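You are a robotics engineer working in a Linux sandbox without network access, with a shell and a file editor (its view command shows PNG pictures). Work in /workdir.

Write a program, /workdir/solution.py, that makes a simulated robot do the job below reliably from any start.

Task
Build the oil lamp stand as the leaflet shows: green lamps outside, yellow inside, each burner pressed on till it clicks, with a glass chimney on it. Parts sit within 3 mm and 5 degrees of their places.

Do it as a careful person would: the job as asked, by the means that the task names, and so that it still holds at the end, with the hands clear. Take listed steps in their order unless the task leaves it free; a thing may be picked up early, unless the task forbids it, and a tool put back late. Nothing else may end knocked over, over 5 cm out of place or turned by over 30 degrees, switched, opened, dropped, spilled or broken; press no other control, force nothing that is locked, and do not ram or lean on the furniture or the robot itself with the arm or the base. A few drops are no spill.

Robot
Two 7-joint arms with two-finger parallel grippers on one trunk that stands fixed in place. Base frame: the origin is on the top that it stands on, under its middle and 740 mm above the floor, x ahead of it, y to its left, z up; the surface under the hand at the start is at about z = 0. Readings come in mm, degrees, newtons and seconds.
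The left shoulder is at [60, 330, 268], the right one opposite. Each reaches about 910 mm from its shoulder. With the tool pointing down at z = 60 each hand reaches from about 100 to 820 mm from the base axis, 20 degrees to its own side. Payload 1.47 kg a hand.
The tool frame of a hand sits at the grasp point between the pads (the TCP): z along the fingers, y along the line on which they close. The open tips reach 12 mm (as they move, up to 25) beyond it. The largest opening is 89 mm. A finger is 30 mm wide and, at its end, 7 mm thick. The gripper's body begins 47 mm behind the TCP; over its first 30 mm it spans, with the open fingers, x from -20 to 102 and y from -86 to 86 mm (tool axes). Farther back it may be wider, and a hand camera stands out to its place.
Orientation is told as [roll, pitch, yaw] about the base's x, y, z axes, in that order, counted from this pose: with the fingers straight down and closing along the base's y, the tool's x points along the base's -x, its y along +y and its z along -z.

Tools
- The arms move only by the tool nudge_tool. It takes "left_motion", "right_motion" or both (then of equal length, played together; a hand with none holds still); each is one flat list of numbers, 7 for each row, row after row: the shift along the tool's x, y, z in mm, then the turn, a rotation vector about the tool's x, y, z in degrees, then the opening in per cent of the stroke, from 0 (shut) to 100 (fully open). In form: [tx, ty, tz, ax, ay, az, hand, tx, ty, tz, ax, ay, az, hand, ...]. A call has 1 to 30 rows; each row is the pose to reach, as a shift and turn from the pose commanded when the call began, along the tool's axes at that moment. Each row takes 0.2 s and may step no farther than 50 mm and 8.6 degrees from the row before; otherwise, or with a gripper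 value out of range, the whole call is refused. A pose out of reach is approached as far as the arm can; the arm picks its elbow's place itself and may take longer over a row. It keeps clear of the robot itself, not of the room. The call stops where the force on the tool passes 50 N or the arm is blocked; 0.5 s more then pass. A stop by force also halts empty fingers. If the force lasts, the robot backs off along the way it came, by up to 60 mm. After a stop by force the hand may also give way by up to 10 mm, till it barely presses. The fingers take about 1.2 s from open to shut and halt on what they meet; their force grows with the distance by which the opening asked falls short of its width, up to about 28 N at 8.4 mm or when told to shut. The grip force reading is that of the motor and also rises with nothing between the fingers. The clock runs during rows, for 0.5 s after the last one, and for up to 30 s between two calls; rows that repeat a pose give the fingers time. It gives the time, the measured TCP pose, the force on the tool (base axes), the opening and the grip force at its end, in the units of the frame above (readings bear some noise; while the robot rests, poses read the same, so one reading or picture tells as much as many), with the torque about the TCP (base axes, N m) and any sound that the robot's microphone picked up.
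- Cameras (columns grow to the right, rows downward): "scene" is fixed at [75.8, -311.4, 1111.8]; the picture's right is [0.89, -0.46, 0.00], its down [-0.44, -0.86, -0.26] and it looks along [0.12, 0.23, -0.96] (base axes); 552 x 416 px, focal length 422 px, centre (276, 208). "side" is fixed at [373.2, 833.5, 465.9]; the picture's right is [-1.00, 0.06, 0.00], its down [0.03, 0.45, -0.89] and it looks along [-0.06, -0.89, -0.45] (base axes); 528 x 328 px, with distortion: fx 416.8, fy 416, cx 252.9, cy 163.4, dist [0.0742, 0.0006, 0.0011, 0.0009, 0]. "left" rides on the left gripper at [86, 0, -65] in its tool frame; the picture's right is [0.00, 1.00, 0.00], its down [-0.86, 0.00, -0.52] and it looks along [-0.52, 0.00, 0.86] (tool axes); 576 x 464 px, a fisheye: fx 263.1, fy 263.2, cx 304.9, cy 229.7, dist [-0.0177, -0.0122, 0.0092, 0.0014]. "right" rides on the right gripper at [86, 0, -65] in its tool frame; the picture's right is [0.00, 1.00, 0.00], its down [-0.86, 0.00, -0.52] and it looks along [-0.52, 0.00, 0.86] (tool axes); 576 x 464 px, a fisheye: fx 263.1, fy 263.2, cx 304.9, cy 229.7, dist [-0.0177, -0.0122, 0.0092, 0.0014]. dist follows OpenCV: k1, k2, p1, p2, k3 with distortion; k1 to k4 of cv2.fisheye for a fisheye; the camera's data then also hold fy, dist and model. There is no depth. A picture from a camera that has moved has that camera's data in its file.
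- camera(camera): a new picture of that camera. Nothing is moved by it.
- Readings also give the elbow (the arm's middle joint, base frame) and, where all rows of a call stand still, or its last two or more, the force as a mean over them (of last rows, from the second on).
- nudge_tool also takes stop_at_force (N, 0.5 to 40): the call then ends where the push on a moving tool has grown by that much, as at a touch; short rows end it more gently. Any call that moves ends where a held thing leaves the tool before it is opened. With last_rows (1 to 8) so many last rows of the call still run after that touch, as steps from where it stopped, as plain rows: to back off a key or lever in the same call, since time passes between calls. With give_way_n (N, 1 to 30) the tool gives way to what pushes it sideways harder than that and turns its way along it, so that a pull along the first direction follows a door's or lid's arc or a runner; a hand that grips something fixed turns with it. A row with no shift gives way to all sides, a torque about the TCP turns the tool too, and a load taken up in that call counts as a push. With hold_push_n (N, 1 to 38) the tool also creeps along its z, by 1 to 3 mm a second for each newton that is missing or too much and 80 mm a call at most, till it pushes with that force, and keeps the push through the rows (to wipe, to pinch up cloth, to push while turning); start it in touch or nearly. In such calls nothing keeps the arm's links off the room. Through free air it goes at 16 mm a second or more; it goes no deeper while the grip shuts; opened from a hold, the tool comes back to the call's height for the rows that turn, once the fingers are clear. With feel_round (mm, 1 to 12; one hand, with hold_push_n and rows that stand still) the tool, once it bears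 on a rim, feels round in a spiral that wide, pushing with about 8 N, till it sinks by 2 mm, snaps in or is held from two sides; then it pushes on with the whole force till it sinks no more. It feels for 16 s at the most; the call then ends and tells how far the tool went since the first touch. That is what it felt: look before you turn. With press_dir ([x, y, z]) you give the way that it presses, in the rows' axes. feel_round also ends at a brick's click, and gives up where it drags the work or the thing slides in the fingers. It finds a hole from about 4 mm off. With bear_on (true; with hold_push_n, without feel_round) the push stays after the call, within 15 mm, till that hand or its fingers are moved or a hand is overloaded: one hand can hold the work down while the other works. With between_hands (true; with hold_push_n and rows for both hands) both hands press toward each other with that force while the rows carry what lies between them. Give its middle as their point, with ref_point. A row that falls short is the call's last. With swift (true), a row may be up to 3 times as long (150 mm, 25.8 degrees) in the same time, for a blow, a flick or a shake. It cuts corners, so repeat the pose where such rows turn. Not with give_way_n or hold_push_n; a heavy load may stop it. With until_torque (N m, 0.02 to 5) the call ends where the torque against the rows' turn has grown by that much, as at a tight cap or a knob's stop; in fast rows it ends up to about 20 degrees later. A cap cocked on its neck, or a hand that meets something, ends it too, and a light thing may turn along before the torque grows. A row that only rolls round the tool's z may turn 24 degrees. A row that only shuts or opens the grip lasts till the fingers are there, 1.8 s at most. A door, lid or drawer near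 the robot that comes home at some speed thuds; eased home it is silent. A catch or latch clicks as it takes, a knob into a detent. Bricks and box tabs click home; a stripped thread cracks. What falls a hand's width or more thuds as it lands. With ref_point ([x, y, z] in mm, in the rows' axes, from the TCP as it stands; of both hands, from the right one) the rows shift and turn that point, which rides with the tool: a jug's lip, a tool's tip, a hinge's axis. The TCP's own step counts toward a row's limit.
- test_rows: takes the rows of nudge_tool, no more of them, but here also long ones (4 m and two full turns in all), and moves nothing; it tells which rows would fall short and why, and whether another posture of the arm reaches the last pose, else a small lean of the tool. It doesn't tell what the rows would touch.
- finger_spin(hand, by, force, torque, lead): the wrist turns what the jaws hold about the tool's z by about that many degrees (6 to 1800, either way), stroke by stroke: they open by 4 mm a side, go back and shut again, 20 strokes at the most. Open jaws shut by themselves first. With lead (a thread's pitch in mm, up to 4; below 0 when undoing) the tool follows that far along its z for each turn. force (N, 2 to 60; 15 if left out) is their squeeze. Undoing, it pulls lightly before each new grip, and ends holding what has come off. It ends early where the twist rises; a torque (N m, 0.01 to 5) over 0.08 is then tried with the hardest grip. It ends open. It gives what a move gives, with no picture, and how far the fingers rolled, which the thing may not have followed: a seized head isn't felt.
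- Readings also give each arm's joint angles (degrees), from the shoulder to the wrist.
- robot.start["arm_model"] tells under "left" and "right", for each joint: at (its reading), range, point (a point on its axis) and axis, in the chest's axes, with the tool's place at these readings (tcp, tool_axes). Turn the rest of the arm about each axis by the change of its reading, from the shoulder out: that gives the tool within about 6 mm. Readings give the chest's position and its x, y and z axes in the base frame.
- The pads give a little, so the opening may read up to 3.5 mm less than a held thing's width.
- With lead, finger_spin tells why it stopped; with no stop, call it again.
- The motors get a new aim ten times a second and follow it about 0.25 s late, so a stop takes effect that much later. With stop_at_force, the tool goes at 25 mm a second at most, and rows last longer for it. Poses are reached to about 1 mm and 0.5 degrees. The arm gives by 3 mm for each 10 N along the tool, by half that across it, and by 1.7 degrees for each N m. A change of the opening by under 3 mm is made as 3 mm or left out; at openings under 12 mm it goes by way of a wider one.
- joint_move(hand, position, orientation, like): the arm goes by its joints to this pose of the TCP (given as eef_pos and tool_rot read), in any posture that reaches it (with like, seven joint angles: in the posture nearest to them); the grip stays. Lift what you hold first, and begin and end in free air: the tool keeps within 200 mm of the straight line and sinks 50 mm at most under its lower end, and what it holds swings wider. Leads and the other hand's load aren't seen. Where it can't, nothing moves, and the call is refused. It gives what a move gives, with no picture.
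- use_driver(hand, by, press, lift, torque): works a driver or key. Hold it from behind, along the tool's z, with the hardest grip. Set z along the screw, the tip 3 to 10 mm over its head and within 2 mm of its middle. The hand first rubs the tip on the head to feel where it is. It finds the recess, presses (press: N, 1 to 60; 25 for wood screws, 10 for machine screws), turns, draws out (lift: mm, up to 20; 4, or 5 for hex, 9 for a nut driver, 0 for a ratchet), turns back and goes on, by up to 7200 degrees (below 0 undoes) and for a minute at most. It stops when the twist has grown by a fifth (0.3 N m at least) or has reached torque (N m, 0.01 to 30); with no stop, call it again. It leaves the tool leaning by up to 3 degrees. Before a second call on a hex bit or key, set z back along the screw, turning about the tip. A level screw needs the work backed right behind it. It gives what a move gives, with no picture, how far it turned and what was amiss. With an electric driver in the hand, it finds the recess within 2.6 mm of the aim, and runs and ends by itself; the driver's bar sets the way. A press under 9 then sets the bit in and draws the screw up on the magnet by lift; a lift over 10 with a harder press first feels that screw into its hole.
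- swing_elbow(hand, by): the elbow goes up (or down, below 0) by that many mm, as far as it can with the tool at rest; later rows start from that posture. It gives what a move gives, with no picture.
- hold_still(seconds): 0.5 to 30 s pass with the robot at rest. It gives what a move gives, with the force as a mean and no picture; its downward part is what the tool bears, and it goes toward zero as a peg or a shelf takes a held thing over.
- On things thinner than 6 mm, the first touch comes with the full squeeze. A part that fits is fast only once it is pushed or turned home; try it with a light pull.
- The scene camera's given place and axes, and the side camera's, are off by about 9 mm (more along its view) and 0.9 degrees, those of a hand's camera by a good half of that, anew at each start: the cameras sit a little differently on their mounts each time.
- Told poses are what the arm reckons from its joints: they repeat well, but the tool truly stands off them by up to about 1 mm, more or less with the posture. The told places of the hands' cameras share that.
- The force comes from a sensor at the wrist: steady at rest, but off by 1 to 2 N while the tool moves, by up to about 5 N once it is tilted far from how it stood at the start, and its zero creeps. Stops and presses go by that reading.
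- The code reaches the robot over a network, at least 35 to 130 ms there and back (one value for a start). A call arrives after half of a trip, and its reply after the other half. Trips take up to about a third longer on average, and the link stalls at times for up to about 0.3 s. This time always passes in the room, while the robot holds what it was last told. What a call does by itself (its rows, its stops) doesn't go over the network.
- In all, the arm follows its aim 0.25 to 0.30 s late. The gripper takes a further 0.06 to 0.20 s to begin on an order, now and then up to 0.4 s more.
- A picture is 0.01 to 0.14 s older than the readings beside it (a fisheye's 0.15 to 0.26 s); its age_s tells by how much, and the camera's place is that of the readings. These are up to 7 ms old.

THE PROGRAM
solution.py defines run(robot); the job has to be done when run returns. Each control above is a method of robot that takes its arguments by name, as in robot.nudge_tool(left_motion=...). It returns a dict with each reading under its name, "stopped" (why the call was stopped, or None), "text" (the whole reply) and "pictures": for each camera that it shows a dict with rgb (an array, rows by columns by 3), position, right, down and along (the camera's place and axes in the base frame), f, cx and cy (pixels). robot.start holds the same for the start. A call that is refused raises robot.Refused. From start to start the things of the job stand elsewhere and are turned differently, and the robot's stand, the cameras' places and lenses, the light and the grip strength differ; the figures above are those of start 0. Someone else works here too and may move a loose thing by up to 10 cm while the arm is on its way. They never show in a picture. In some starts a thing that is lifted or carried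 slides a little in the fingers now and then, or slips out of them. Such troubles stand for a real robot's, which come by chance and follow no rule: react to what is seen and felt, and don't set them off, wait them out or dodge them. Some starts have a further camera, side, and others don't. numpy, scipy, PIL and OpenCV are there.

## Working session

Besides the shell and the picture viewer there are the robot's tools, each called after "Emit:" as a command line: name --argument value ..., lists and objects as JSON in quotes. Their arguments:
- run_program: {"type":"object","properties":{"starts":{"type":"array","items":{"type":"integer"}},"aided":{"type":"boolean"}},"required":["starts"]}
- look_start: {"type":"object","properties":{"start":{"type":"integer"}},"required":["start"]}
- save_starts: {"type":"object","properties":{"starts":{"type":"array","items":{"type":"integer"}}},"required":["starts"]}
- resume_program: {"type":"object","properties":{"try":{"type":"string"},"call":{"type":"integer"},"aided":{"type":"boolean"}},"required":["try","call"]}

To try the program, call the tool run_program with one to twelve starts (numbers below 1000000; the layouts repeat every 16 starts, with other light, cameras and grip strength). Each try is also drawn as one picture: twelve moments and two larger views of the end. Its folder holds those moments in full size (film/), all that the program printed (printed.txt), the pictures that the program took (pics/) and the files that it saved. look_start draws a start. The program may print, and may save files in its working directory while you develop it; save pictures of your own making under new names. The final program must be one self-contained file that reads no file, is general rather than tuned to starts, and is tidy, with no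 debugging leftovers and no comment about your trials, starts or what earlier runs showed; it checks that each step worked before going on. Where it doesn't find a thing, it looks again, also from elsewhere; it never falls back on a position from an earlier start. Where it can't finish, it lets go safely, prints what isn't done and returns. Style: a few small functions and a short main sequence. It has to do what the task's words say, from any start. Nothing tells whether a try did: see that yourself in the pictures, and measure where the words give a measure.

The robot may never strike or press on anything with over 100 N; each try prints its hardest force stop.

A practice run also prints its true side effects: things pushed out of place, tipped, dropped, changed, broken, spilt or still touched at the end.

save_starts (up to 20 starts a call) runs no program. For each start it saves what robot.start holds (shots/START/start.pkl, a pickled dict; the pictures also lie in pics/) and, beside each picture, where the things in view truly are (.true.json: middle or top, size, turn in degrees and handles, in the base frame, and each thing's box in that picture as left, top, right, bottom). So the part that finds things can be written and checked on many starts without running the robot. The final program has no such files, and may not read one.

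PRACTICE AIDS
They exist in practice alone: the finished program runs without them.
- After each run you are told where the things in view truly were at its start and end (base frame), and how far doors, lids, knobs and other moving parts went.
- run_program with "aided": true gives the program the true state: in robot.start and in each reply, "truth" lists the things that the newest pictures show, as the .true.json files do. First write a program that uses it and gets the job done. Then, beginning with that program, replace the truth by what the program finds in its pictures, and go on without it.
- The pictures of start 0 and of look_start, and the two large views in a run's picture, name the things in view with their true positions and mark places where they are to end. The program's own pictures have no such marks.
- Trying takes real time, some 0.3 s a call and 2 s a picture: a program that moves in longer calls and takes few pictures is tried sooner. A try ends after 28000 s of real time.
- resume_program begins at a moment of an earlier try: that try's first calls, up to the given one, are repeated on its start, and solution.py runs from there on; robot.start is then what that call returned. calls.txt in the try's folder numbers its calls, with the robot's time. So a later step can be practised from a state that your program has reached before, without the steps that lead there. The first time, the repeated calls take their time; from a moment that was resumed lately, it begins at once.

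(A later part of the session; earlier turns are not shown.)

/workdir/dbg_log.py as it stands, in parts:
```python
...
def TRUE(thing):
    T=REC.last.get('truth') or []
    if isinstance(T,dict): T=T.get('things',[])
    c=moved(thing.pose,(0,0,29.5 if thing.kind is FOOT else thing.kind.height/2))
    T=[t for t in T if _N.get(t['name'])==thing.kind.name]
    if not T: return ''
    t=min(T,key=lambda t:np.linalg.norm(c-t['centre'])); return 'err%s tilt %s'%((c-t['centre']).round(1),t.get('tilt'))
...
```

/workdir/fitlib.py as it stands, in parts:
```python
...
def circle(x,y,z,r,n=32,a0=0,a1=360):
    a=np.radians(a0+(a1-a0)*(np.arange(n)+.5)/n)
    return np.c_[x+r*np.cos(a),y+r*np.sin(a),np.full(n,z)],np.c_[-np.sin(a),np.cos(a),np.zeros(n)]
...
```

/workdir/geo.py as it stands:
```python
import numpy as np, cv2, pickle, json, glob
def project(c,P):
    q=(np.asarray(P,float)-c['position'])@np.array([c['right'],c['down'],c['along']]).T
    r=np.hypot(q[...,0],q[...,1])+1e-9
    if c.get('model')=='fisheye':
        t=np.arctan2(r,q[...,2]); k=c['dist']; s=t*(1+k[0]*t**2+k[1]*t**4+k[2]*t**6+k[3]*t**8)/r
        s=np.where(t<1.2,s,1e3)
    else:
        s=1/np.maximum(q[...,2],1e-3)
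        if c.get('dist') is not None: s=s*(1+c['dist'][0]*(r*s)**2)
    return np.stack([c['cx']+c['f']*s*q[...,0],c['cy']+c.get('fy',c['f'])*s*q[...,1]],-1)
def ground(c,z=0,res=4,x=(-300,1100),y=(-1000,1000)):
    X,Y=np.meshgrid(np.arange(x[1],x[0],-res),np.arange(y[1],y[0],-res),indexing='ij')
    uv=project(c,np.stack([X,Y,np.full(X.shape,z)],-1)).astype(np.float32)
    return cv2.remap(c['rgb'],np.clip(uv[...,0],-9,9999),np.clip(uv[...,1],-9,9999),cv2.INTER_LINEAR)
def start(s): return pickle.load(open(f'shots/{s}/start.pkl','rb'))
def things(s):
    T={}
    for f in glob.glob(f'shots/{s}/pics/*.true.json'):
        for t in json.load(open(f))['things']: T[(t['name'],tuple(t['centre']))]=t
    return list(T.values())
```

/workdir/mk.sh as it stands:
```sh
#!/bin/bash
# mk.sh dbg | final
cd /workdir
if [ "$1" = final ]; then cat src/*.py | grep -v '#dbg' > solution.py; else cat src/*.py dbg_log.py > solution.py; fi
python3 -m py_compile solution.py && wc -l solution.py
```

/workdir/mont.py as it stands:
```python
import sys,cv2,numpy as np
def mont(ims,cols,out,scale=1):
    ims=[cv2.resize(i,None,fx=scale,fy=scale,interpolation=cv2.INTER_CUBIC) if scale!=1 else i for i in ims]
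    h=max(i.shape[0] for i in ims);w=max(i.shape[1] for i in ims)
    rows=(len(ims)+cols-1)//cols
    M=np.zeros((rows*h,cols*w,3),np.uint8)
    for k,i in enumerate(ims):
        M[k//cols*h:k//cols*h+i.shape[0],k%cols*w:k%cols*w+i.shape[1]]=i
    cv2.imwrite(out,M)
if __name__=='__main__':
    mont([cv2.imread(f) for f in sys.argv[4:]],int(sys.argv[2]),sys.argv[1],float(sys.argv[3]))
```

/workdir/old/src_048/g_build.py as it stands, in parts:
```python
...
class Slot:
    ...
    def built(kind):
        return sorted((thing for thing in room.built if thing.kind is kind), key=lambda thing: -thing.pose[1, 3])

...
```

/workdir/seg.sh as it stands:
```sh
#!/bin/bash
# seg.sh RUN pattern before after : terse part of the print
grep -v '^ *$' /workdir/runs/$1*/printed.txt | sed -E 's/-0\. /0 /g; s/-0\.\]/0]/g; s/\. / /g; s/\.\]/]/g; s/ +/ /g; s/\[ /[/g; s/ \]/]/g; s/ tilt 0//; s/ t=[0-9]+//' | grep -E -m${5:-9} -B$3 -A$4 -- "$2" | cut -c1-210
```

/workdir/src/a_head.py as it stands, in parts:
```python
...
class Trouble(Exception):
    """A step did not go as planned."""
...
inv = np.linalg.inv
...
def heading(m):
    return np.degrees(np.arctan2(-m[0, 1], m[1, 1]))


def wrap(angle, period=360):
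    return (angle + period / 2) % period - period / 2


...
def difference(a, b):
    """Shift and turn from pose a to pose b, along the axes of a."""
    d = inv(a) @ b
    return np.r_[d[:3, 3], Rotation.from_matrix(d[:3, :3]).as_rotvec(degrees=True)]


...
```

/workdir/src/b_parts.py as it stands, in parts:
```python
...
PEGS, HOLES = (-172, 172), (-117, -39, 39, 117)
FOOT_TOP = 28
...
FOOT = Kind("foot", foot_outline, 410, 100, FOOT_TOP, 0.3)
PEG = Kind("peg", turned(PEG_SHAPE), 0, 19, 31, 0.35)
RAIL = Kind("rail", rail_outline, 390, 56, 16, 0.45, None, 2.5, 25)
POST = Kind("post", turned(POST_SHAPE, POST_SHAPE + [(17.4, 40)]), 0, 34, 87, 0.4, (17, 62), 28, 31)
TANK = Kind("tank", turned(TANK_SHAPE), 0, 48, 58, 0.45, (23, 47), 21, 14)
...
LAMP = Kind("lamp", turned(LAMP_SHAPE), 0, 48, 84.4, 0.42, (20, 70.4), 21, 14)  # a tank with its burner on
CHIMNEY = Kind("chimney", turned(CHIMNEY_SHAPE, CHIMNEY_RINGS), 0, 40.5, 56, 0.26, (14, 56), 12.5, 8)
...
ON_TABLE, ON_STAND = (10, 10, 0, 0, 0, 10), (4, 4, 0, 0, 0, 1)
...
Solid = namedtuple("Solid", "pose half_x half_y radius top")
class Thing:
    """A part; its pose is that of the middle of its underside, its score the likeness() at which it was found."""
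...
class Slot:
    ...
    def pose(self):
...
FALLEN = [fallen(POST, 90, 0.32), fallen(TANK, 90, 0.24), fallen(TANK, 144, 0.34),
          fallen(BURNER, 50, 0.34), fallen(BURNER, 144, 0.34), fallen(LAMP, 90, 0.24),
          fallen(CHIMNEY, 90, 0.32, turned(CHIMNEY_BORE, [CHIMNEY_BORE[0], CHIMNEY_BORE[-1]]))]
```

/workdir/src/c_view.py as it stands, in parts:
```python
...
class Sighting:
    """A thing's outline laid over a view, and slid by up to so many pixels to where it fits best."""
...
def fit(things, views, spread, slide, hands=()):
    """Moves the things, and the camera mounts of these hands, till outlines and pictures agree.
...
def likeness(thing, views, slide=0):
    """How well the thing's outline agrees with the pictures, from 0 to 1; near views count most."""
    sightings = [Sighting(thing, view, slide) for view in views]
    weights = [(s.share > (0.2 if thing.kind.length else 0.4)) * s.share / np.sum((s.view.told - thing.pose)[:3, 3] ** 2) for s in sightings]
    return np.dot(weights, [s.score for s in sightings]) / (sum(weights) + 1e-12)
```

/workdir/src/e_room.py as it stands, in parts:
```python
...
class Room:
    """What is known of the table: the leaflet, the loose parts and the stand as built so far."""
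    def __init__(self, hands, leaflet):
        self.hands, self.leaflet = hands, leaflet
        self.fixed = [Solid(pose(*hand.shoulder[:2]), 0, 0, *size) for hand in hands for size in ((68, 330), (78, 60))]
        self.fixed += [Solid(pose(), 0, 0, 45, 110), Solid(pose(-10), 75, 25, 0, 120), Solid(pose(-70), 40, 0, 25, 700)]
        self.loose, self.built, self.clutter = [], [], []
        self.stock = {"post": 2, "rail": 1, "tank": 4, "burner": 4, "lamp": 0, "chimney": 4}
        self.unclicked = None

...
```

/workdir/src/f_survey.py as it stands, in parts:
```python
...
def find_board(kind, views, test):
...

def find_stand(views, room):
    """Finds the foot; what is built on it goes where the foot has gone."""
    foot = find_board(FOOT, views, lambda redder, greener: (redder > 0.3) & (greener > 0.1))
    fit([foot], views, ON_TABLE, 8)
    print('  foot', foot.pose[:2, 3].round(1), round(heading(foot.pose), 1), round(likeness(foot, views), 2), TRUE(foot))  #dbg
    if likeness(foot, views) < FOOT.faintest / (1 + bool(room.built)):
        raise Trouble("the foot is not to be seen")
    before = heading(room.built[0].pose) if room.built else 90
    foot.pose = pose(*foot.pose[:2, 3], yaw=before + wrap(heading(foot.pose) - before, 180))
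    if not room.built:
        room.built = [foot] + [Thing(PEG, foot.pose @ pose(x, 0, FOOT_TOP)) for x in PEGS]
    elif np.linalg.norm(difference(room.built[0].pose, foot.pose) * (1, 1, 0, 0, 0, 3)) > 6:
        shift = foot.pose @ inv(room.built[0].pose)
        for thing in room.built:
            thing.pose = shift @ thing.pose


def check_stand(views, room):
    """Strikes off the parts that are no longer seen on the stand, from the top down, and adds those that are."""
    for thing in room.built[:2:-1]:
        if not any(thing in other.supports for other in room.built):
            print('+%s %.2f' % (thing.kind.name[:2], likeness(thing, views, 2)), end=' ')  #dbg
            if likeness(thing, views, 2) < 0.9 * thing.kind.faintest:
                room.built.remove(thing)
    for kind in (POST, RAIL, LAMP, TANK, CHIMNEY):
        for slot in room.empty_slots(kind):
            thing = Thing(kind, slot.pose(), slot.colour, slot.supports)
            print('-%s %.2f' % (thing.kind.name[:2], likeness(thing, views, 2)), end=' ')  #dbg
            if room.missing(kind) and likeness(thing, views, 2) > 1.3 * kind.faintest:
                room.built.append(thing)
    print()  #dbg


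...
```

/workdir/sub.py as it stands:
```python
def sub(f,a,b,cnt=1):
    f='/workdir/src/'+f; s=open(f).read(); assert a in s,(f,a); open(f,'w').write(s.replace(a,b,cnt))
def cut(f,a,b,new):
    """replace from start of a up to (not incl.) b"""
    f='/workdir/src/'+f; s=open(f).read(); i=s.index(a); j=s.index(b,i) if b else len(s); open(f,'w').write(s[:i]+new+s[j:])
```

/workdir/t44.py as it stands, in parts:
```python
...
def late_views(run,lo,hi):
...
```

```bash
cd /workdir && cat off.py sub.py | head -60; grep -n -o -E "^ *\[[0-9]+ t=[0-9]+\]|, \[[0-9]+ t=[0-9]+\]|\[[0-9]+ t=[0-9]+\]$" runs/062_start101/printed.txt | tail -12; ./seg.sh 062_start101 "^\+" 0 2 4; ./seg.sh 062_start101 "no tank" 0 4 12 | tail -8; tail -40 runs/062_start101/printed.txt | grep -v '^ *$'
```

```text
import pickle,glob,sys,time,json
import geo
from mont import mont
exec(''.join(open(f).read() for f in sorted(glob.glob('src/*.py'))))
np.set_printoptions(suppress=True,linewidth=170)
class Rb: pass
def load(run):
    L=pickle.load(open(glob.glob(f'runs/{run}*/log.pkl')[0],'rb')); r=Rb(); r.start=L[0][2]
    H={n:Hand(r,n) for n in('left','right')}; V=[]
    for i,l in enumerate(L):
        if 'left_eef_pos' in l[2]:
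            for h in H.values(): h.read(l[2])
        if l[0]=='camera' and l[1]['camera'] in H:
            n=l[1]['camera']; v=View(l[2]['pictures'][n],H[n]); v.i=i; V.append(v)
    return L,list(H.values()),V
def draw(thing,view,scale=3,pad=12):
    s=Sighting(thing,view); uv=s.uv
    lo=np.clip(uv.min(0)-pad,0,[575,463]).astype(int); hi=np.clip(uv.max(0)+pad,0,[575,463]).astype(int)
    im=cv2.resize(view.picture['rgb'][lo[1]:hi[1],lo[0]:hi[0],::-1],None,fx=scale,fy=scale,interpolation=cv2.INTER_CUBIC)
    for p in (uv-lo+.5)*scale-.5: cv2.circle(im,tuple(np.round(p*16).astype(int)),12,(0,0,255),-1,cv2.LINE_AA,4)
    return im
NAMES={'stand foot':'foot','bamboo rail':'rail','bamboo post':'post','lamp tank':'tank','wick burner':'burner','lamp chimney':'chimney'}
def TRUE(t): return ''
def CALL(): return ''
def leaflet(L,H):
    r=Rb(); r.start=L[0][2]; hs=[Hand(r,n) for n in('left','right')]; P=r.start['pictures']
    return find_leaflet([View(P['scene'])]+[View(P[h.name],h) for h in hs])
def true_room(s):
    st=geo.start(s); r=Rb(); r.start=st; H=[Hand(r,n) for n in('left','right')]
    room=Room(H,leaflet([(0,0,st)],H)); K={k.name:k for k in(FOOT,RAIL,POST,TANK,BURNER,CHIMNEY)}
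    for t in geo.things(s):
        th=Thing(K[NAMES[t['name']]],pose(*t['centre'][:2],yaw=t['yaw'] if t['size'][0]>200 else 0))
        if th.kind is FOOT: room.built=[th]+[Thing(PEG,th.pose@pose(x,0,FOOT_TOP)) for x in PEGS]
        else: room.loose.append(th)
    return room
def survey_views(run,hi=76):
    L=pickle.load(open(glob.glob(f'runs/{run}*/log.pkl')[0],'rb')); r=Rb(); r.start=L[0][2]
    H={n:Hand(r,n) for n in('left','right')}; V=[]
    P=open(glob.glob(f'runs/{run}*/printed.txt')[0]).read()
    for h,m in zip(H.values(),re.findall(r'mount \[([^\]]*)\]',P)): h.mount=np.array(m.split(),float)
    for i,l in enumerate(L[:hi]):
        if 'left_eef_pos' in l[2]:
            for h in H.values(): h.read(l[2])
        if l[0]=='camera' and l[1]['camera'] in H:
            n=l[1]['camera']; v=View(l[2]['pictures'][n],H[n]); v.i=i; V.append(v)
    return L,list(H.values()),V
def sub(f,a,b,cnt=1):
    f='/workdir/src/'+f; s=open(f).read(); assert a in s,(f,a); open(f,'w').write(s.replace(a,b,cnt))
def cut(f,a,b,new):
    """replace from start of a up to (not incl.) b"""
    f='/workdir/src/'+f; s=open(f).read(); i=s.index(a); j=s.index(b,i) if b else len(s); open(f,'w').write(s[:i]+new+s[j:])
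196:[852 t=1313]
198:[856 t=1318]
201:, [941 t=1422]
205:[1017 t=1538]
209:[1099 t=1659]
213:[1181 t=1781]
217:, [1263 t=1899]
221:[1339 t=2018]
225:[1421 t=2137]
229:[1503 t=2265]
233:, [1585 t=2390]
237:[1661 t=2507]
+ta 0.43 +ta 0.50 +ta 0.59 -la 0.12 -ta 0.13 
tag 240 -1 0.74, bu 284 463 0.61, bu 502 -248 0.52, ch 408 -375 0.36, [415]
tank [240 -1] -> [401 53 92] [415] plans l0
--
+ch 0.18 +ch 0.15 +ch 0.13 +ch 0.28 +la 0.28 +la 0.21 +la 0.23 -la 0.26 -la 0.22 -la 0.28 -ta 0.23 -ta 0.19 -ta 0.24 
ch 90 -67 629 0.43, [941]
Looking again: no tank is at hand for a burner.
--
+ch 0.27 -la 0.29 -la 0.24 -la 0.28 -ta 0.25 -ta 0.19 -ta 0.20 
cl [-144 776] 20[1017]
Looking again: no tank is at hand for a burner.
--
+ch 0.34 -la 0.26 -la 0.28 -la 0.27 -ta 0.22 -ta 0.23 -ta 0.27 
[1099]
Looking again: no tank is at hand for a burner.
+ch 0.28 -la 0.24 -la 0.21 -la 0.24 -ta 0.23 -ta 0.19 -ta 0.24 
ch 90 -66 629 0.42, [1585]
Looking again: no tank is at hand for a burner.
 kept 0 leaflet [0 -1 0 0 0 0] 0.76 foot [397.5 -54] 88.0 0.24 
+ch 0.28 -la 0.28 -la 0.23 -la 0.26 -ta 0.25 -ta 0.19 -ta 0.21 
cl [-136 776] 29[1661]
Looking again: no tank is at hand for a burner.
Not in place: 3 of 4 lamps, 3 of 4 chimneys
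Looking again: no tank is at hand for a burner.
  kept 0  leaflet [ 0.  1.  0.  0. -0. -0.] 0.72  foot [397.1 -57.2] 87.8 0.25 
+ch 0.28 -la 0.24 -la 0.21 -la 0.24 -ta 0.23 -ta 0.19 -ta 0.24 
ch 90 -66 629 0.42, [1585 t=2390]
Looking again: no tank is at hand for a burner.
  kept 0  leaflet [-0. -1.  0.  0. -0. -0.] 0.76  foot [397.5 -54. ] 88.0 0.24 
+ch 0.28 -la 0.28 -la 0.23 -la 0.26 -ta 0.25 -ta 0.19 -ta 0.21 
cl [-136.  776.] 29[1661 t=2507]
Looking again: no tank is at hand for a burner.
Not in place: 3 of 4 lamps, 3 of 4 chimneys
```

```bash
cd /workdir && cat > t45.py <<'E'
from t44 import *
def stand(x,y,yaw,tanks,lamps,chim,rail=True):
    f=Thing(FOOT,pose(x,y,yaw=yaw)); B=[f]+[Thing(PEG,f.pose@pose(p,0,FOOT_TOP)) for p in PEGS]
    B+=[Thing(POST,f.pose@pose(p,0,FOOT_TOP)) for p in PEGS]
    if rail:
        r=f.pose@pose(z=90); B.append(Thing(RAIL,r))
        for i,h in enumerate(HOLES):
            if i in tanks: B.append(Thing(TANK,r@pose(h,0,2)))
            if i in lamps: B.append(Thing(LAMP,r@pose(h,0,2)))
            if i in chim: B.append(Thing(CHIMNEY,r@pose(h,0,64.2)))
    return B
def agreement(B,V,shift,sl=1): return sum(likeness(Thing(t.kind,shift@t.pose),V,sl) for t in B)
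for lo,hi,B in ((335,415,stand(396.3,-56.9,87.9,(0,1,2),(),())),(860,941,stand(396.3,-56.9,87.9,(),range(4),range(4)))):
    L0,H,V=late_views('062_start101',lo,hi); print(len(V))
    for sl in (0,1,2):
        t=time.time()
        print(sl,[round(agreement(B,V,B[0].pose@pose(d)@inv(B[0].pose),sl),2) for d in (-20,-8,-6,-4,-2,-1,0,1,2,4,6,8,20)],time.time()-t)
    print([(t.kind.name,round(likeness(t,V,1),2)) for t in B])
    r=Thing(RAIL,B[5].pose@pose(7,2)); fit([r],V,ON_TABLE,6); print(difference(B[5].pose,r.pose).round(1))
E
python3 t45.py
```

```text
24
0 [np.float64(0.58), np.float64(1.65), np.float64(1.89), np.float64(2.27), np.float64(2.78), np.float64(3.0), np.float64(3.09), np.float64(3.08), np.float64(2.96), np.float64(2.49), np.float64(1.91), np.float64(1.54), np.float64(0.49)] 2.548288345336914
1 [np.float64(0.94), np.float64(2.23), np.float64(2.52), np.float64(2.89), np.float64(3.24), np.float64(3.32), np.float64(3.35), np.float64(3.36), np.float64(3.33), np.float64(3.09), np.float64(2.58), np.float64(2.08), np.float64(0.81)] 2.5544180870056152
2 [np.float64(1.24), np.float64(2.69), np.float64(3.05), np.float64(3.38), np.float64(3.47), np.float64(3.46), np.float64(3.46), np.float64(3.47), np.float64(3.5), np.float64(3.44), np.float64(3.1), np.float64(2.6), np.float64(1.11)] 2.4465391635894775
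[('foot', np.float64(0.26)), ('peg', np.float64(0.06)), ('peg', np.float64(-0.0)), ('post', np.float64(0.15)), ('post', np.float64(0.19)), ('rail', np.float64(0.57)), ('tank', np.float64(0.67)), ('tank', np.float64(0.71)), ('tank', np.float64(0.75))]
[ 0.4 -0.1 -0.  -0.   0.   0. ]
24
0 [np.float64(0.15), np.float64(1.78), np.float64(2.22), np.float64(2.64), np.float64(3.43), np.float64(3.91), np.float64(4.22), np.float64(4.12), np.float64(3.74), np.float64(2.86), np.float64(2.26), np.float64(1.86), np.float64(0.26)] 4.876110792160034
1 [np.float64(0.64), np.float64(2.34), np.float64(2.77), np.float64(3.38), np.float64(4.21), np.float64(4.59), np.float64(4.76), np.float64(4.64), np.float64(4.42), np.float64(3.65), np.float64(2.89), np.float64(2.48), np.float64(0.71)] 4.769742965698242
2 [np.float64(0.95), np.float64(2.75), np.float64(3.25), np.float64(4.0), np.float64(4.71), np.float64(4.88), np.float64(4.92), np.float64(4.85), np.float64(4.74), np.float64(4.21), np.float64(3.5), np.float64(2.98), np.float64(1.05)] 4.564767122268677
[('foot', np.float64(0.28)), ('peg', np.float64(0.05)), ('peg', np.float64(0.06)), ('post', np.float64(0.24)), ('post', np.float64(0.18)), ('rail', np.float64(0.35)), ('lamp', np.float64(0.44)), ('chimney', np.float64(0.37)), ('lamp', np.float64(0.43)), ('chimney', np.float64(0.45)), ('lamp', np.float64(0.49)), ('chimney', np.float64(0.43)), ('lamp', np.float64(0.52)), ('chimney', np.float64(0.47))]
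[ 0.3 -0.4  0.   0.  -0.  -0. ]
```

```bash
cd /workdir && python3 - <<'E'
from sub import *
cut('f_survey.py','def find_stand','def check_stand','''def follow_foot(views, room, foot):
    """Moves what is built to where the foot has gone, if the views agree clearly better with that."""
    def agreement(shift):
        return sum(likeness(Thing(thing.kind, shift @ thing.pose), views) for thing in room.built)

    shift = max((foot.pose @ pose(x) @ inv(room.built[0].pose) for x in range(-10, 11, 2)), key=agreement)
    print('  agree %.2f %.2f' % (agreement(shift), agreement(np.eye(4))), difference(room.built[0].pose, shift @ room.built[0].pose).round(1))  #dbg
    if agreement(shift) > 1.2 * agreement(np.eye(4)):
        for thing in room.built:
            thing.pose = shift @ thing.pose


def find_stand(views, room):
    foot = find_board(FOOT, views, lambda redder, greener: (redder > 0.3) & (greener > 0.1))
    fit([foot], views, ON_TABLE, 8)
    print('  foot', foot.pose[:2, 3].round(1), round(heading(foot.pose), 1), round(likeness(foot, views), 2), TRUE(foot))  #dbg
    before = heading(room.built[0].pose) if room.built else 90
    foot.pose = pose(*foot.pose[:2, 3], yaw=before + wrap(heading(foot.pose) - before, 180))
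    if room.built:
        follow_foot(views, room, foot)
    elif likeness(foot, views) > FOOT.faintest:
        room.built = [foot] + [Thing(PEG, foot.pose @ pose(x, 0, FOOT_TOP)) for x in PEGS]
    else:
        raise Trouble("the foot is not to be seen")


''')
E
cat > t46.py <<'E'
from t44 import *
L0,H,V=late_views('062_start101',860,941)
K=FALLEN[6]
best=max((Thing(K,pose(-67,629,yaw=y)) for y in range(0,360,10)),key=lambda t:likeness(t,V,1)); fit([best],V,ON_TABLE,3); print(likeness(best,V,1),heading(best.pose))
ims=[]
for v in V:
    s=Sighting(best,v,1)
    if s.share>.3:
        print(v.i,round(s.share,2),round(float(s.score),2),round(np.linalg.norm((v.told-best.pose)[:3,3])))
        im=v.picture['rgb'][...,::-1].copy()
        for p in s.uv: cv2.circle(im,tuple(p.round().astype(int)),0,(0,0,255),-1)
        ims.append(im)
cv2.imwrite('v/a.png',np.hstack(ims[:3]))
E
python3 t46.py
```

```text
0.4845026356279015 86.59904806980867
867 1.0 0.31 460
876 0.67 0.27 857
879 1.0 0.29 926
900 1.0 0.63 344
```

View /workdir/v/a.png

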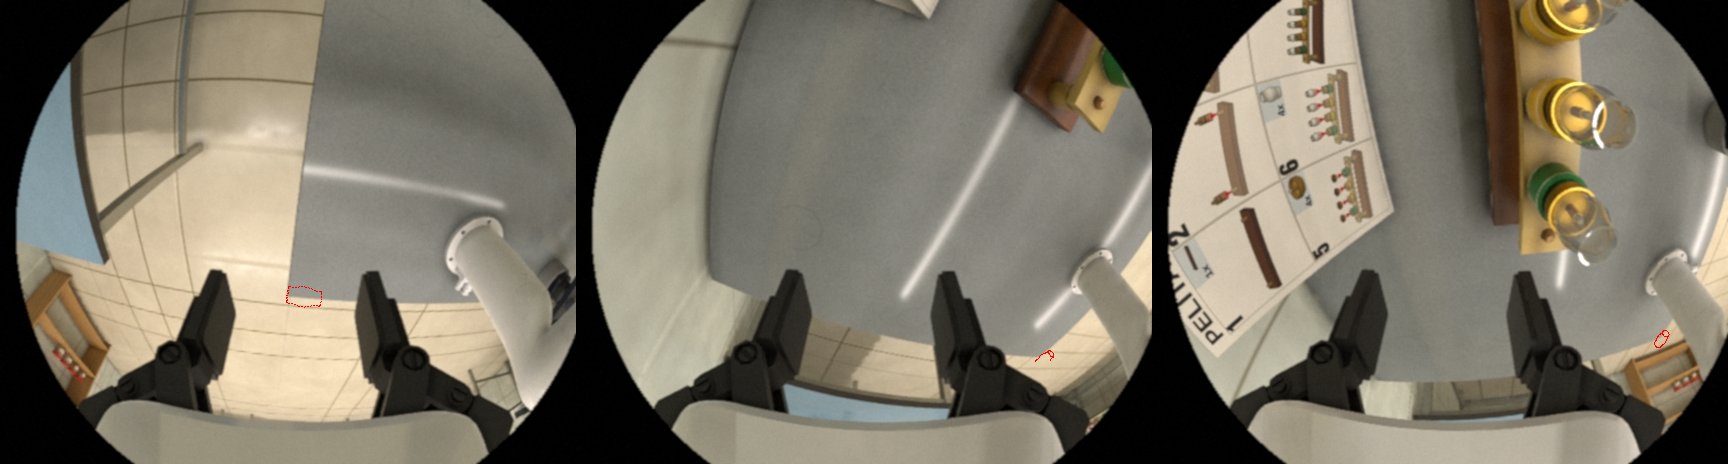

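```bash
cd /workdir && python3 - <<'E'
from sub import *
sub('e_room.py','''        self.loose, self.built, self.clutter = [], [], []
''','''        self.fixed += [Solid(pose(-300), 250, 900, 0, 0)]  # beyond the table's rear edge
        self.loose, self.built, self.clutter = [], [], []
''')
E
cat > t47.py <<'E'
from t45 import *
for lo,hi,B0 in ((335,415,lambda:stand(396.3,-56.9,87.9,(0,1,2),(),())),(860,941,lambda:stand(396.3,-56.9,87.9,(),range(4),range(4)))):
    L0,H,V=late_views('062_start101',lo,hi)
    for sh in (pose(),pose(0,5),pose(3,-8),pose(40,30,yaw=5)):
        room=Room(H,pose(900)); room.built=B0()
        for t in room.built: t.pose=sh@t.pose
        find_stand(V,room); print('   ->',room.built[0].pose[:2,3].round(1))
E
sed -i 's/^for lo,hi,B in/for lo,hi,B in () if __name__!="__main__" else/' t45.py; python3 t47.py; ./mk.sh dbg
```

```text
  foot [396.2 -64.8] 87.9 0.24 
  agree 3.10 3.09 [ 0.1 -0.2  0.   0.   0.  -0. ]
   -> [396.3 -56.9]
  foot [396.2 -64.8] 87.9 0.24 
  agree 3.10 2.18 [-4.9 -0.4  0.   0.   0.  -0. ]
   -> [396.5 -56.8]
  foot [396.2 -64.8] 87.9 0.24 
  agree 3.10 1.24 [ 8.   3.1  0.   0.   0.  -0. ]
   -> [396.5 -56.8]
  foot [396.2 -64.8] 87.9 0.24 
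  agree 3.10 0.15 [-62.4  46.4   0.    0.    0.   -5. ]
   -> [396.5 -56.8]
  foot [396.8 -56.7] 87.8 0.27 
  agree 4.27 4.22 [ 0.2 -0.5  0.   0.   0.  -0.1]
   -> [396.3 -56.9]
  foot [396.8 -56.7] 87.8 0.27 
  agree 4.27 2.49 [-4.8 -0.7  0.   0.   0.  -0.1]
   -> [396.8 -56.7]
  foot [396.8 -56.7] 87.8 0.27 
  agree 4.27 1.54 [ 8.1  2.8  0.   0.   0.  -0.1]
   -> [396.8 -56.7]
  foot [396.8 -56.7] 87.8 0.27 
  agree 4.27 0.10 [-62.3  46.1   0.    0.    0.   -5.1]
   -> [396.8 -56.7]
1340 solution.py
```

Emit:
run_program --starts '[92,94,97,98,99,100]'

```text
start 92: the program ran to its end; ended at 1343 s after 917 calls; force stops 0; side effects: none; picture: runs/063_start92/film.png
truly, at the start (base frame, mm): stand foot middle [494.0, -75.0, 30.0], turned -98.0 degrees; bamboo post middle [216.0, 369.0, 44.0], turned -115.0 degrees; bamboo post middle [183.0, -243.0, 44.0], turned -89.0 degrees; bamboo rail middle [261.0, -57.0, 8.0], turned -95.0 degrees; lamp tank middle [222.0, -511.0, 29.0], turned -160.0 degrees; lamp chimney middle [547.0, -506.0, 28.0], turned 146.0 degrees; lamp tank middle [477.0, 242.0, 29.0], turned 66.0 degrees; lamp chimney middle [472.0, 443.0, 28.0], turned -86.0 degrees; lamp tank middle [362.0, -103.0, 29.0], turned 135.0 degrees; lamp chimney middle [279.0, 436.0, 28.0], turned -149.0 degrees; lamp tank middle [283.0, 224.0, 29.0], turned 108.0 degrees; lamp chimney middle [206.0, -369.0, 28.0], turned 25.0 degrees; wick burner middle [164.0, 100.0, 17.0], turned -85.0 degrees; wick burner middle [166.0, -108.0, 17.0], turned -137.0 degrees; wick burner middle [311.0, 331.0, 17.0], turned 162.0 degrees; wick burner middle [564.0, -367.0, 17.0], turned 58.0 degrees
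truly, at the end (base frame, mm): stand foot middle [494.0, -75.0, 30.0], turned -98.0 degrees; bamboo post middle [516.0, 96.0, 72.0], turned 126.0 degrees; bamboo post middle [471.0, -246.0, 72.0], turned -29.0 degrees; bamboo rail middle [494.0, -75.0, 98.0], turned -97.0 degrees; lamp tank middle [478.0, -191.0, 121.0], turned -85.0 degrees; lamp chimney middle [478.0, -191.0, 181.0], turned -164.0 degrees; lamp tank middle [499.0, -36.0, 121.0], turned 9.0 degrees; lamp chimney middle [509.0, 41.0, 181.0], turned -140.0 degrees; lamp tank middle [489.0, -114.0, 121.0], turned 89.0 degrees; lamp chimney middle [500.0, -36.0, 181.0], turned 150.0 degrees; lamp tank middle [509.0, 42.0, 121.0], turned 89.0 degrees; lamp chimney middle [489.0, -113.0, 181.0], turned -52.0 degrees; wick burner middle [499.0, -36.0, 160.0], turned -62.0 degrees; wick burner middle [489.0, -114.0, 160.0], turned -92.0 degrees; wick burner middle [509.0, 42.0, 160.0], turned 128.0 degrees; wick burner middle [478.0, -191.0, 160.0], turned -105.0 degrees

start 94: the program ran to its end; ended at 2862 s after 1840 calls; force stops 0; side effects: pelita burner1 on the floor; pelita tank2 on the floor; pelita burner2 on the floor; pelita tank3 on the floor; pelita glass1 broken; pelita glass3 broken; picture: runs/063_start94/film.png
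truly, at the start (base frame, mm): stand foot middle [406.0, -84.0, 30.0], turned -88.0 degrees; bamboo post middle [510.0, 0.0, 44.0], turned 156.0 degrees; bamboo post middle [528.0, -149.0, 44.0], turned 13.0 degrees; bamboo rail middle [284.0, 2.0, 8.0], turned -87.0 degrees; lamp tank middle [137.0, -81.0, 29.0], turned 4.0 degrees; lamp chimney middle [374.0, -580.0, 28.0], turned 52.0 degrees; lamp tank middle [141.0, 75.0, 29.0], turned 4.0 degrees; lamp chimney middle [234.0, 447.0, 28.0], turned 158.0 degrees; lamp tank middle [446.0, -429.0, 29.0], turned 77.0 degrees; lamp chimney middle [442.0, 428.0, 28.0], turned -8.0 degrees; lamp tank middle [477.0, 216.0, 29.0], turned -60.0 degrees; lamp chimney middle [223.0, -320.0, 28.0], turned -59.0 degrees; wick burner middle [179.0, -10.0, 17.0], turned 91.0 degrees; wick burner middle [530.0, -70.0, 17.0], turned 150.0 degrees; wick burner middle [123.0, 166.0, 17.0], turned 177.0 degrees; wick burner middle [534.0, -295.0, 17.0], turned -66.0 degrees
truly, at the end (base frame, mm): stand foot middle [416.0, -107.0, 30.0], turned -86.0 degrees; bamboo post middle [404.0, 64.0, 72.0], turned 154.0 degrees; bamboo post middle [430.0, -279.0, 72.0], turned 4.0 degrees; bamboo rail middle [416.0, -107.0, 98.0], turned -86.0 degrees; lamp tank middle [407.0, 10.0, 121.0], turned 108.0 degrees; lamp chimney middle [374.0, -580.0, 28.0], turned 52.0 degrees; lamp tank middle [138.0, 269.0, 24.0], turned 123.0 degrees; lamp chimney middle [2078.0, -6019.0, -60739.0], turned -44.0 degrees; lamp tank middle [-3774.0, 285.0, -716.0], turned -6.0 degrees; lamp chimney middle [563.0, 132.0, 20.0], turned 99.0 degrees; lamp tank middle [495.0, 1325.0, -716.0], turned 102.0 degrees; lamp chimney middle [2098.0, -7996.0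, -60712.0], turned -164.0 degrees; wick burner middle [170.0, 290.0, 24.0], turned -57.0 degrees; wick burner middle [-3778.0, 246.0, -716.0], turned 174.0 degrees; wick burner middle [533.0, 1332.0, -716.0], turned -78.0 degrees; wick burner middle [407.0, 10.0, 160.0], turned -69.0 degrees

start 97: the program ran to its end; ended at 1264 s after 862 calls; force stops 0; side effects: none; picture: runs/063_start97/film.png
truly, at the start (base frame, mm): stand foot middle [386.0, -16.0, 30.0], turned -84.0 degrees; bamboo post middle [516.0, -48.0, 44.0], turned -122.0 degrees; bamboo post middle [138.0, -432.0, 44.0], turned -83.0 degrees; bamboo rail middle [189.0, 12.0, 8.0], turned -99.0 degrees; lamp tank middle [255.0, -300.0, 29.0], turned 76.0 degrees; lamp chimney middle [164.0, -250.0, 28.0], turned -127.0 degrees; lamp tank middle [200.0, 272.0, 29.0], turned -16.0 degrees; lamp chimney middle [361.0, 413.0, 28.0], turned -175.0 degrees; lamp tank middle [324.0, -377.0, 29.0], turned -164.0 degrees; lamp chimney middle [497.0, 135.0, 28.0], turned -103.0 degrees; lamp tank middle [396.0, 319.0, 29.0], turned -171.0 degrees; lamp chimney middle [556.0, -298.0, 28.0], turned 75.0 degrees; wick burner middle [524.0, 22.0, 17.0], turned 87.0 degrees; wick burner middle [519.0, -157.0, 17.0], turned 169.0 degrees; wick burner middle [260.0, 368.0, 17.0], turned 154.0 degrees; wick burner middle [441.0, -332.0, 17.0], turned 130.0 degrees
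truly, at the end (base frame, mm): stand foot middle [386.0, -16.0, 30.0], turned -84.0 degrees; bamboo post middle [369.0, 156.0, 72.0], turned -122.0 degrees; bamboo post middle [403.0, -187.0, 72.0], turned 51.0 degrees; bamboo rail middle [385.0, -15.0, 98.0], turned -84.0 degrees; lamp tank middle [397.0, -131.0, 121.0], turned 58.0 degrees; lamp chimney middle [389.0, -54.0, 181.0], turned 97.0 degrees; lamp tank middle [382.0, 24.0, 121.0], turned -93.0 degrees; lamp chimney middle [374.0, 101.0, 181.0], turned 140.0 degrees; lamp tank middle [390.0, -54.0, 121.0], turned -150.0 degrees; lamp chimney middle [383.0, 23.0, 181.0], turned -177.0 degrees; lamp tank middle [374.0, 101.0, 121.0], turned 173.0 degrees; lamp chimney middle [397.0, -132.0, 181.0], turned 105.0 degrees; wick burner middle [382.0, 24.0, 160.0], turned 133.0 degrees; wick burner middle [390.0, -54.0, 160.0], turned -51.0 degrees; wick burner middle [374.0, 101.0, 160.0], turned 94.0 degrees; wick burner middle [397.0, -131.0, 160.0], turned -107.0 degrees

start 98: the program ran to its end; ended at 1269 s after 888 calls; force stops 0; side effects: none; picture: runs/063_start98/film.png
truly, at the start (base frame, mm): stand foot middle [431.0, 32.0, 30.0], turned -84.0 degrees; bamboo post middle [547.0, 433.0, 44.0], turned -10.0 degrees; bamboo post middle [279.0, -121.0, 44.0], turned -63.0 degrees; bamboo rail middle [294.0, 127.0, 8.0], turned -91.0 degrees; lamp tank middle [515.0, -316.0, 29.0], turned -111.0 degrees; lamp chimney middle [494.0, -221.0, 28.0], turned -84.0 degrees; lamp tank middle [470.0, 293.0, 29.0], turned 141.0 degrees; lamp chimney middle [211.0, 380.0, 28.0], turned 91.0 degrees; lamp tank middle [176.0, -24.0, 29.0], turned -24.0 degrees; lamp chimney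 middle [122.0, 170.0, 28.0], turned -67.0 degrees; lamp tank middle [389.0, 600.0, 29.0], turned 157.0 degrees; lamp chimney middle [86.0, -224.0, 28.0], turned 108.0 degrees; wick burner middle [474.0, 489.0, 17.0], turned -154.0 degrees; wick burner middle [175.0, -404.0, 17.0], turned -90.0 degrees; wick burner middle [345.0, 441.0, 17.0], turned -158.0 degrees; wick burner middle [99.0, -121.0, 17.0], turned 43.0 degrees
truly, at the end (base frame, mm): stand foot middle [431.0, 32.0, 30.0], turned -84.0 degrees; bamboo post middle [412.0, 204.0, 72.0], turned -41.0 degrees; bamboo post middle [449.0, -139.0, 72.0], turned -77.0 degrees; bamboo rail middle [430.0, 33.0, 98.0], turned -84.0 degrees; lamp tank middle [442.0, -84.0, 121.0], turned -81.0 degrees; lamp chimney middle [435.0, -6.0, 181.0], turned 80.0 degrees; lamp tank middle [427.0, 72.0, 121.0], turned -8.0 degrees; lamp chimney middle [418.0, 148.0, 181.0], turned -15.0 degrees; lamp tank middle [435.0, -6.0, 121.0], turned -40.0 degrees; lamp chimney middle [426.0, 72.0, 181.0], turned -67.0 degrees; lamp tank middle [418.0, 149.0, 121.0], turned 98.0 degrees; lamp chimney middle [443.0, -84.0, 181.0], turned -26.0 degrees; wick burner middle [418.0, 149.0, 160.0], turned 165.0 degrees; wick burner middle [442.0, -84.0, 160.0], turned 120.0 degrees; wick burner middle [427.0, 72.0, 160.0], turned 157.0 degrees; wick burner middle [435.0, -6.0, 160.0], turned 145.0 degrees

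start 99: the program ran to its end; ended at 1327 s after 908 calls; force stops 0; side effects: none; picture: runs/063_start99/film.png
truly, at the start (base frame, mm): stand foot middle [417.0, -248.0, 30.0], turned -91.0 degrees; bamboo post middle [285.0, -110.0, 44.0], turned -117.0 degrees; bamboo post middle [411.0, -617.0, 44.0], turned 17.0 degrees; bamboo rail middle [192.0, -264.0, 8.0], turned -89.0 degrees; lamp tank middle [228.0, -509.0, 29.0], turned -117.0 degrees; lamp chimney middle [115.0, -462.0, 28.0], turned 149.0 degrees; lamp tank middle [413.0, 163.0, 29.0], turned -88.0 degrees; lamp chimney middle [559.0, 54.0, 28.0], turned 123.0 degrees; lamp tank middle [425.0, -523.0, 29.0], turned 102.0 degrees; lamp chimney middle [324.0, 191.0, 28.0], turned -7.0 degrees; lamp tank middle [536.0, -69.0, 29.0], turned -158.0 degrees; lamp chimney middle [155.0, -601.0, 28.0], turned 83.0 degrees; wick burner middle [208.0, 27.0, 17.0], turned -67.0 degrees; wick burner middle [351.0, -506.0, 17.0], turned -121.0 degrees; wick burner middle [185.0, 100.0, 17.0], turned 107.0 degrees; wick burner middle [511.0, -282.0, 17.0], turned 88.0 degrees
truly, at the end (base frame, mm): stand foot middle [417.0, -248.0, 30.0], turned -91.0 degrees; bamboo post middle [419.0, -76.0, 72.0], turned -131.0 degrees; bamboo post middle [415.0, -420.0, 72.0], turned 32.0 degrees; bamboo rail middle [417.0, -248.0, 98.0], turned -91.0 degrees; lamp tank middle [416.0, -365.0, 121.0], turned -57.0 degrees; lamp chimney middle [417.0, -288.0, 181.0], turned 104.0 degrees; lamp tank middle [418.0, -209.0, 121.0], turned -131.0 degrees; lamp chimney middle [417.0, -208.0, 181.0], turned 108.0 degrees; lamp tank middle [417.0, -288.0, 121.0], turned -139.0 degrees;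 lamp chimney middle [419.0, -131.0, 181.0], turned -21.0 degrees; lamp tank middle [419.0, -132.0, 121.0], turned 157.0 degrees; lamp chimney middle [416.0, -365.0, 181.0], turned 157.0 degrees; wick burner middle [418.0, -209.0, 160.0], turned 102.0 degrees; wick burner middle [416.0, -365.0, 160.0], turned -105.0 degrees; wick burner middle [419.0, -132.0, 160.0], turned 76.0 degrees; wick burner middle [417.0, -288.0, 160.0], turned -4.0 degrees

start 100: the program ran to its end; ended at 1554 s after 1078 calls; force stops 0; side effects: none; picture: runs/063_start100/film.png
truly, at the start (base frame, mm): stand foot middle [426.0, 74.0, 30.0], turned 69.0 degrees; bamboo post middle [771.0, 498.0, 44.0], turned 89.0 degrees; bamboo post middle [312.0, -233.0, 44.0], turned 20.0 degrees; bamboo rail middle [319.0, 239.0, 8.0], turned -131.0 degrees; lamp tank middle [29.0, -104.0, 29.0], turned -165.0 degrees; lamp chimney middle [103.0, 107.0, 28.0], turned -113.0 degrees; lamp tank middle [708.0, 202.0, 29.0], turned 21.0 degrees; lamp chimney middle [592.0, 314.0, 28.0], turned -161.0 degrees; lamp tank middle [-42.0, -154.0, 29.0], turned 46.0 degrees; lamp chimney middle [479.0, 426.0, 28.0], turned 34.0 degrees; lamp tank middle [623.0, 436.0, 29.0], turned 147.0 degrees; lamp chimney middle [134.0, 29.0, 28.0], turned -13.0 degrees; wick burner middle [430.0, 517.0, 17.0], turned 21.0 degrees; wick burner middle [226.0, -204.0, 17.0], turned -31.0 degrees; wick burner middle [178.0, 274.0, 17.0], turned 101.0 degrees; wick burner middle [196.0, -288.0, 17.0], turned -54.0 degrees
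truly, at the end (base frame, mm): stand foot middle [426.0, 74.0, 30.0], turned 69.0 degrees; bamboo post middle [488.0, 234.0, 72.0], turned 58.0 degrees; bamboo post middle [365.0, -87.0, 72.0], turned 50.0 degrees; bamboo rail middle [426.0, 74.0, 98.0], turned -111.0 degrees; lamp tank middle [29.0, -104.0, 29.0], turned -165.0 degrees; lamp chimney middle [103.0, 107.0, 28.0], turned -113.0 degrees; lamp tank middle [440.0, 111.0, 121.0], turned -24.0 degrees; lamp chimney middle [592.0, 314.0, 28.0], turned -161.0 degrees; lamp tank middle [-42.0, -154.0, 29.0], turned 46.0 degrees; lamp chimney middle [479.0, 426.0, 28.0], turned 34.0 degrees; lamp tank middle [468.0, 183.0, 121.0], turned 102.0 degrees; lamp chimney middle [134.0, 29.0, 28.0], turned -13.0 degrees; wick burner middle [430.0, 517.0, 17.0], turned 21.0 degrees; wick burner middle [226.0, -204.0, 17.0], turned -31.0 degrees; wick burner middle [178.0, 274.0, 17.0], turned 101.0 degrees; wick burner middle [196.0, -288.0, 17.0], turned -54.0 degrees
```

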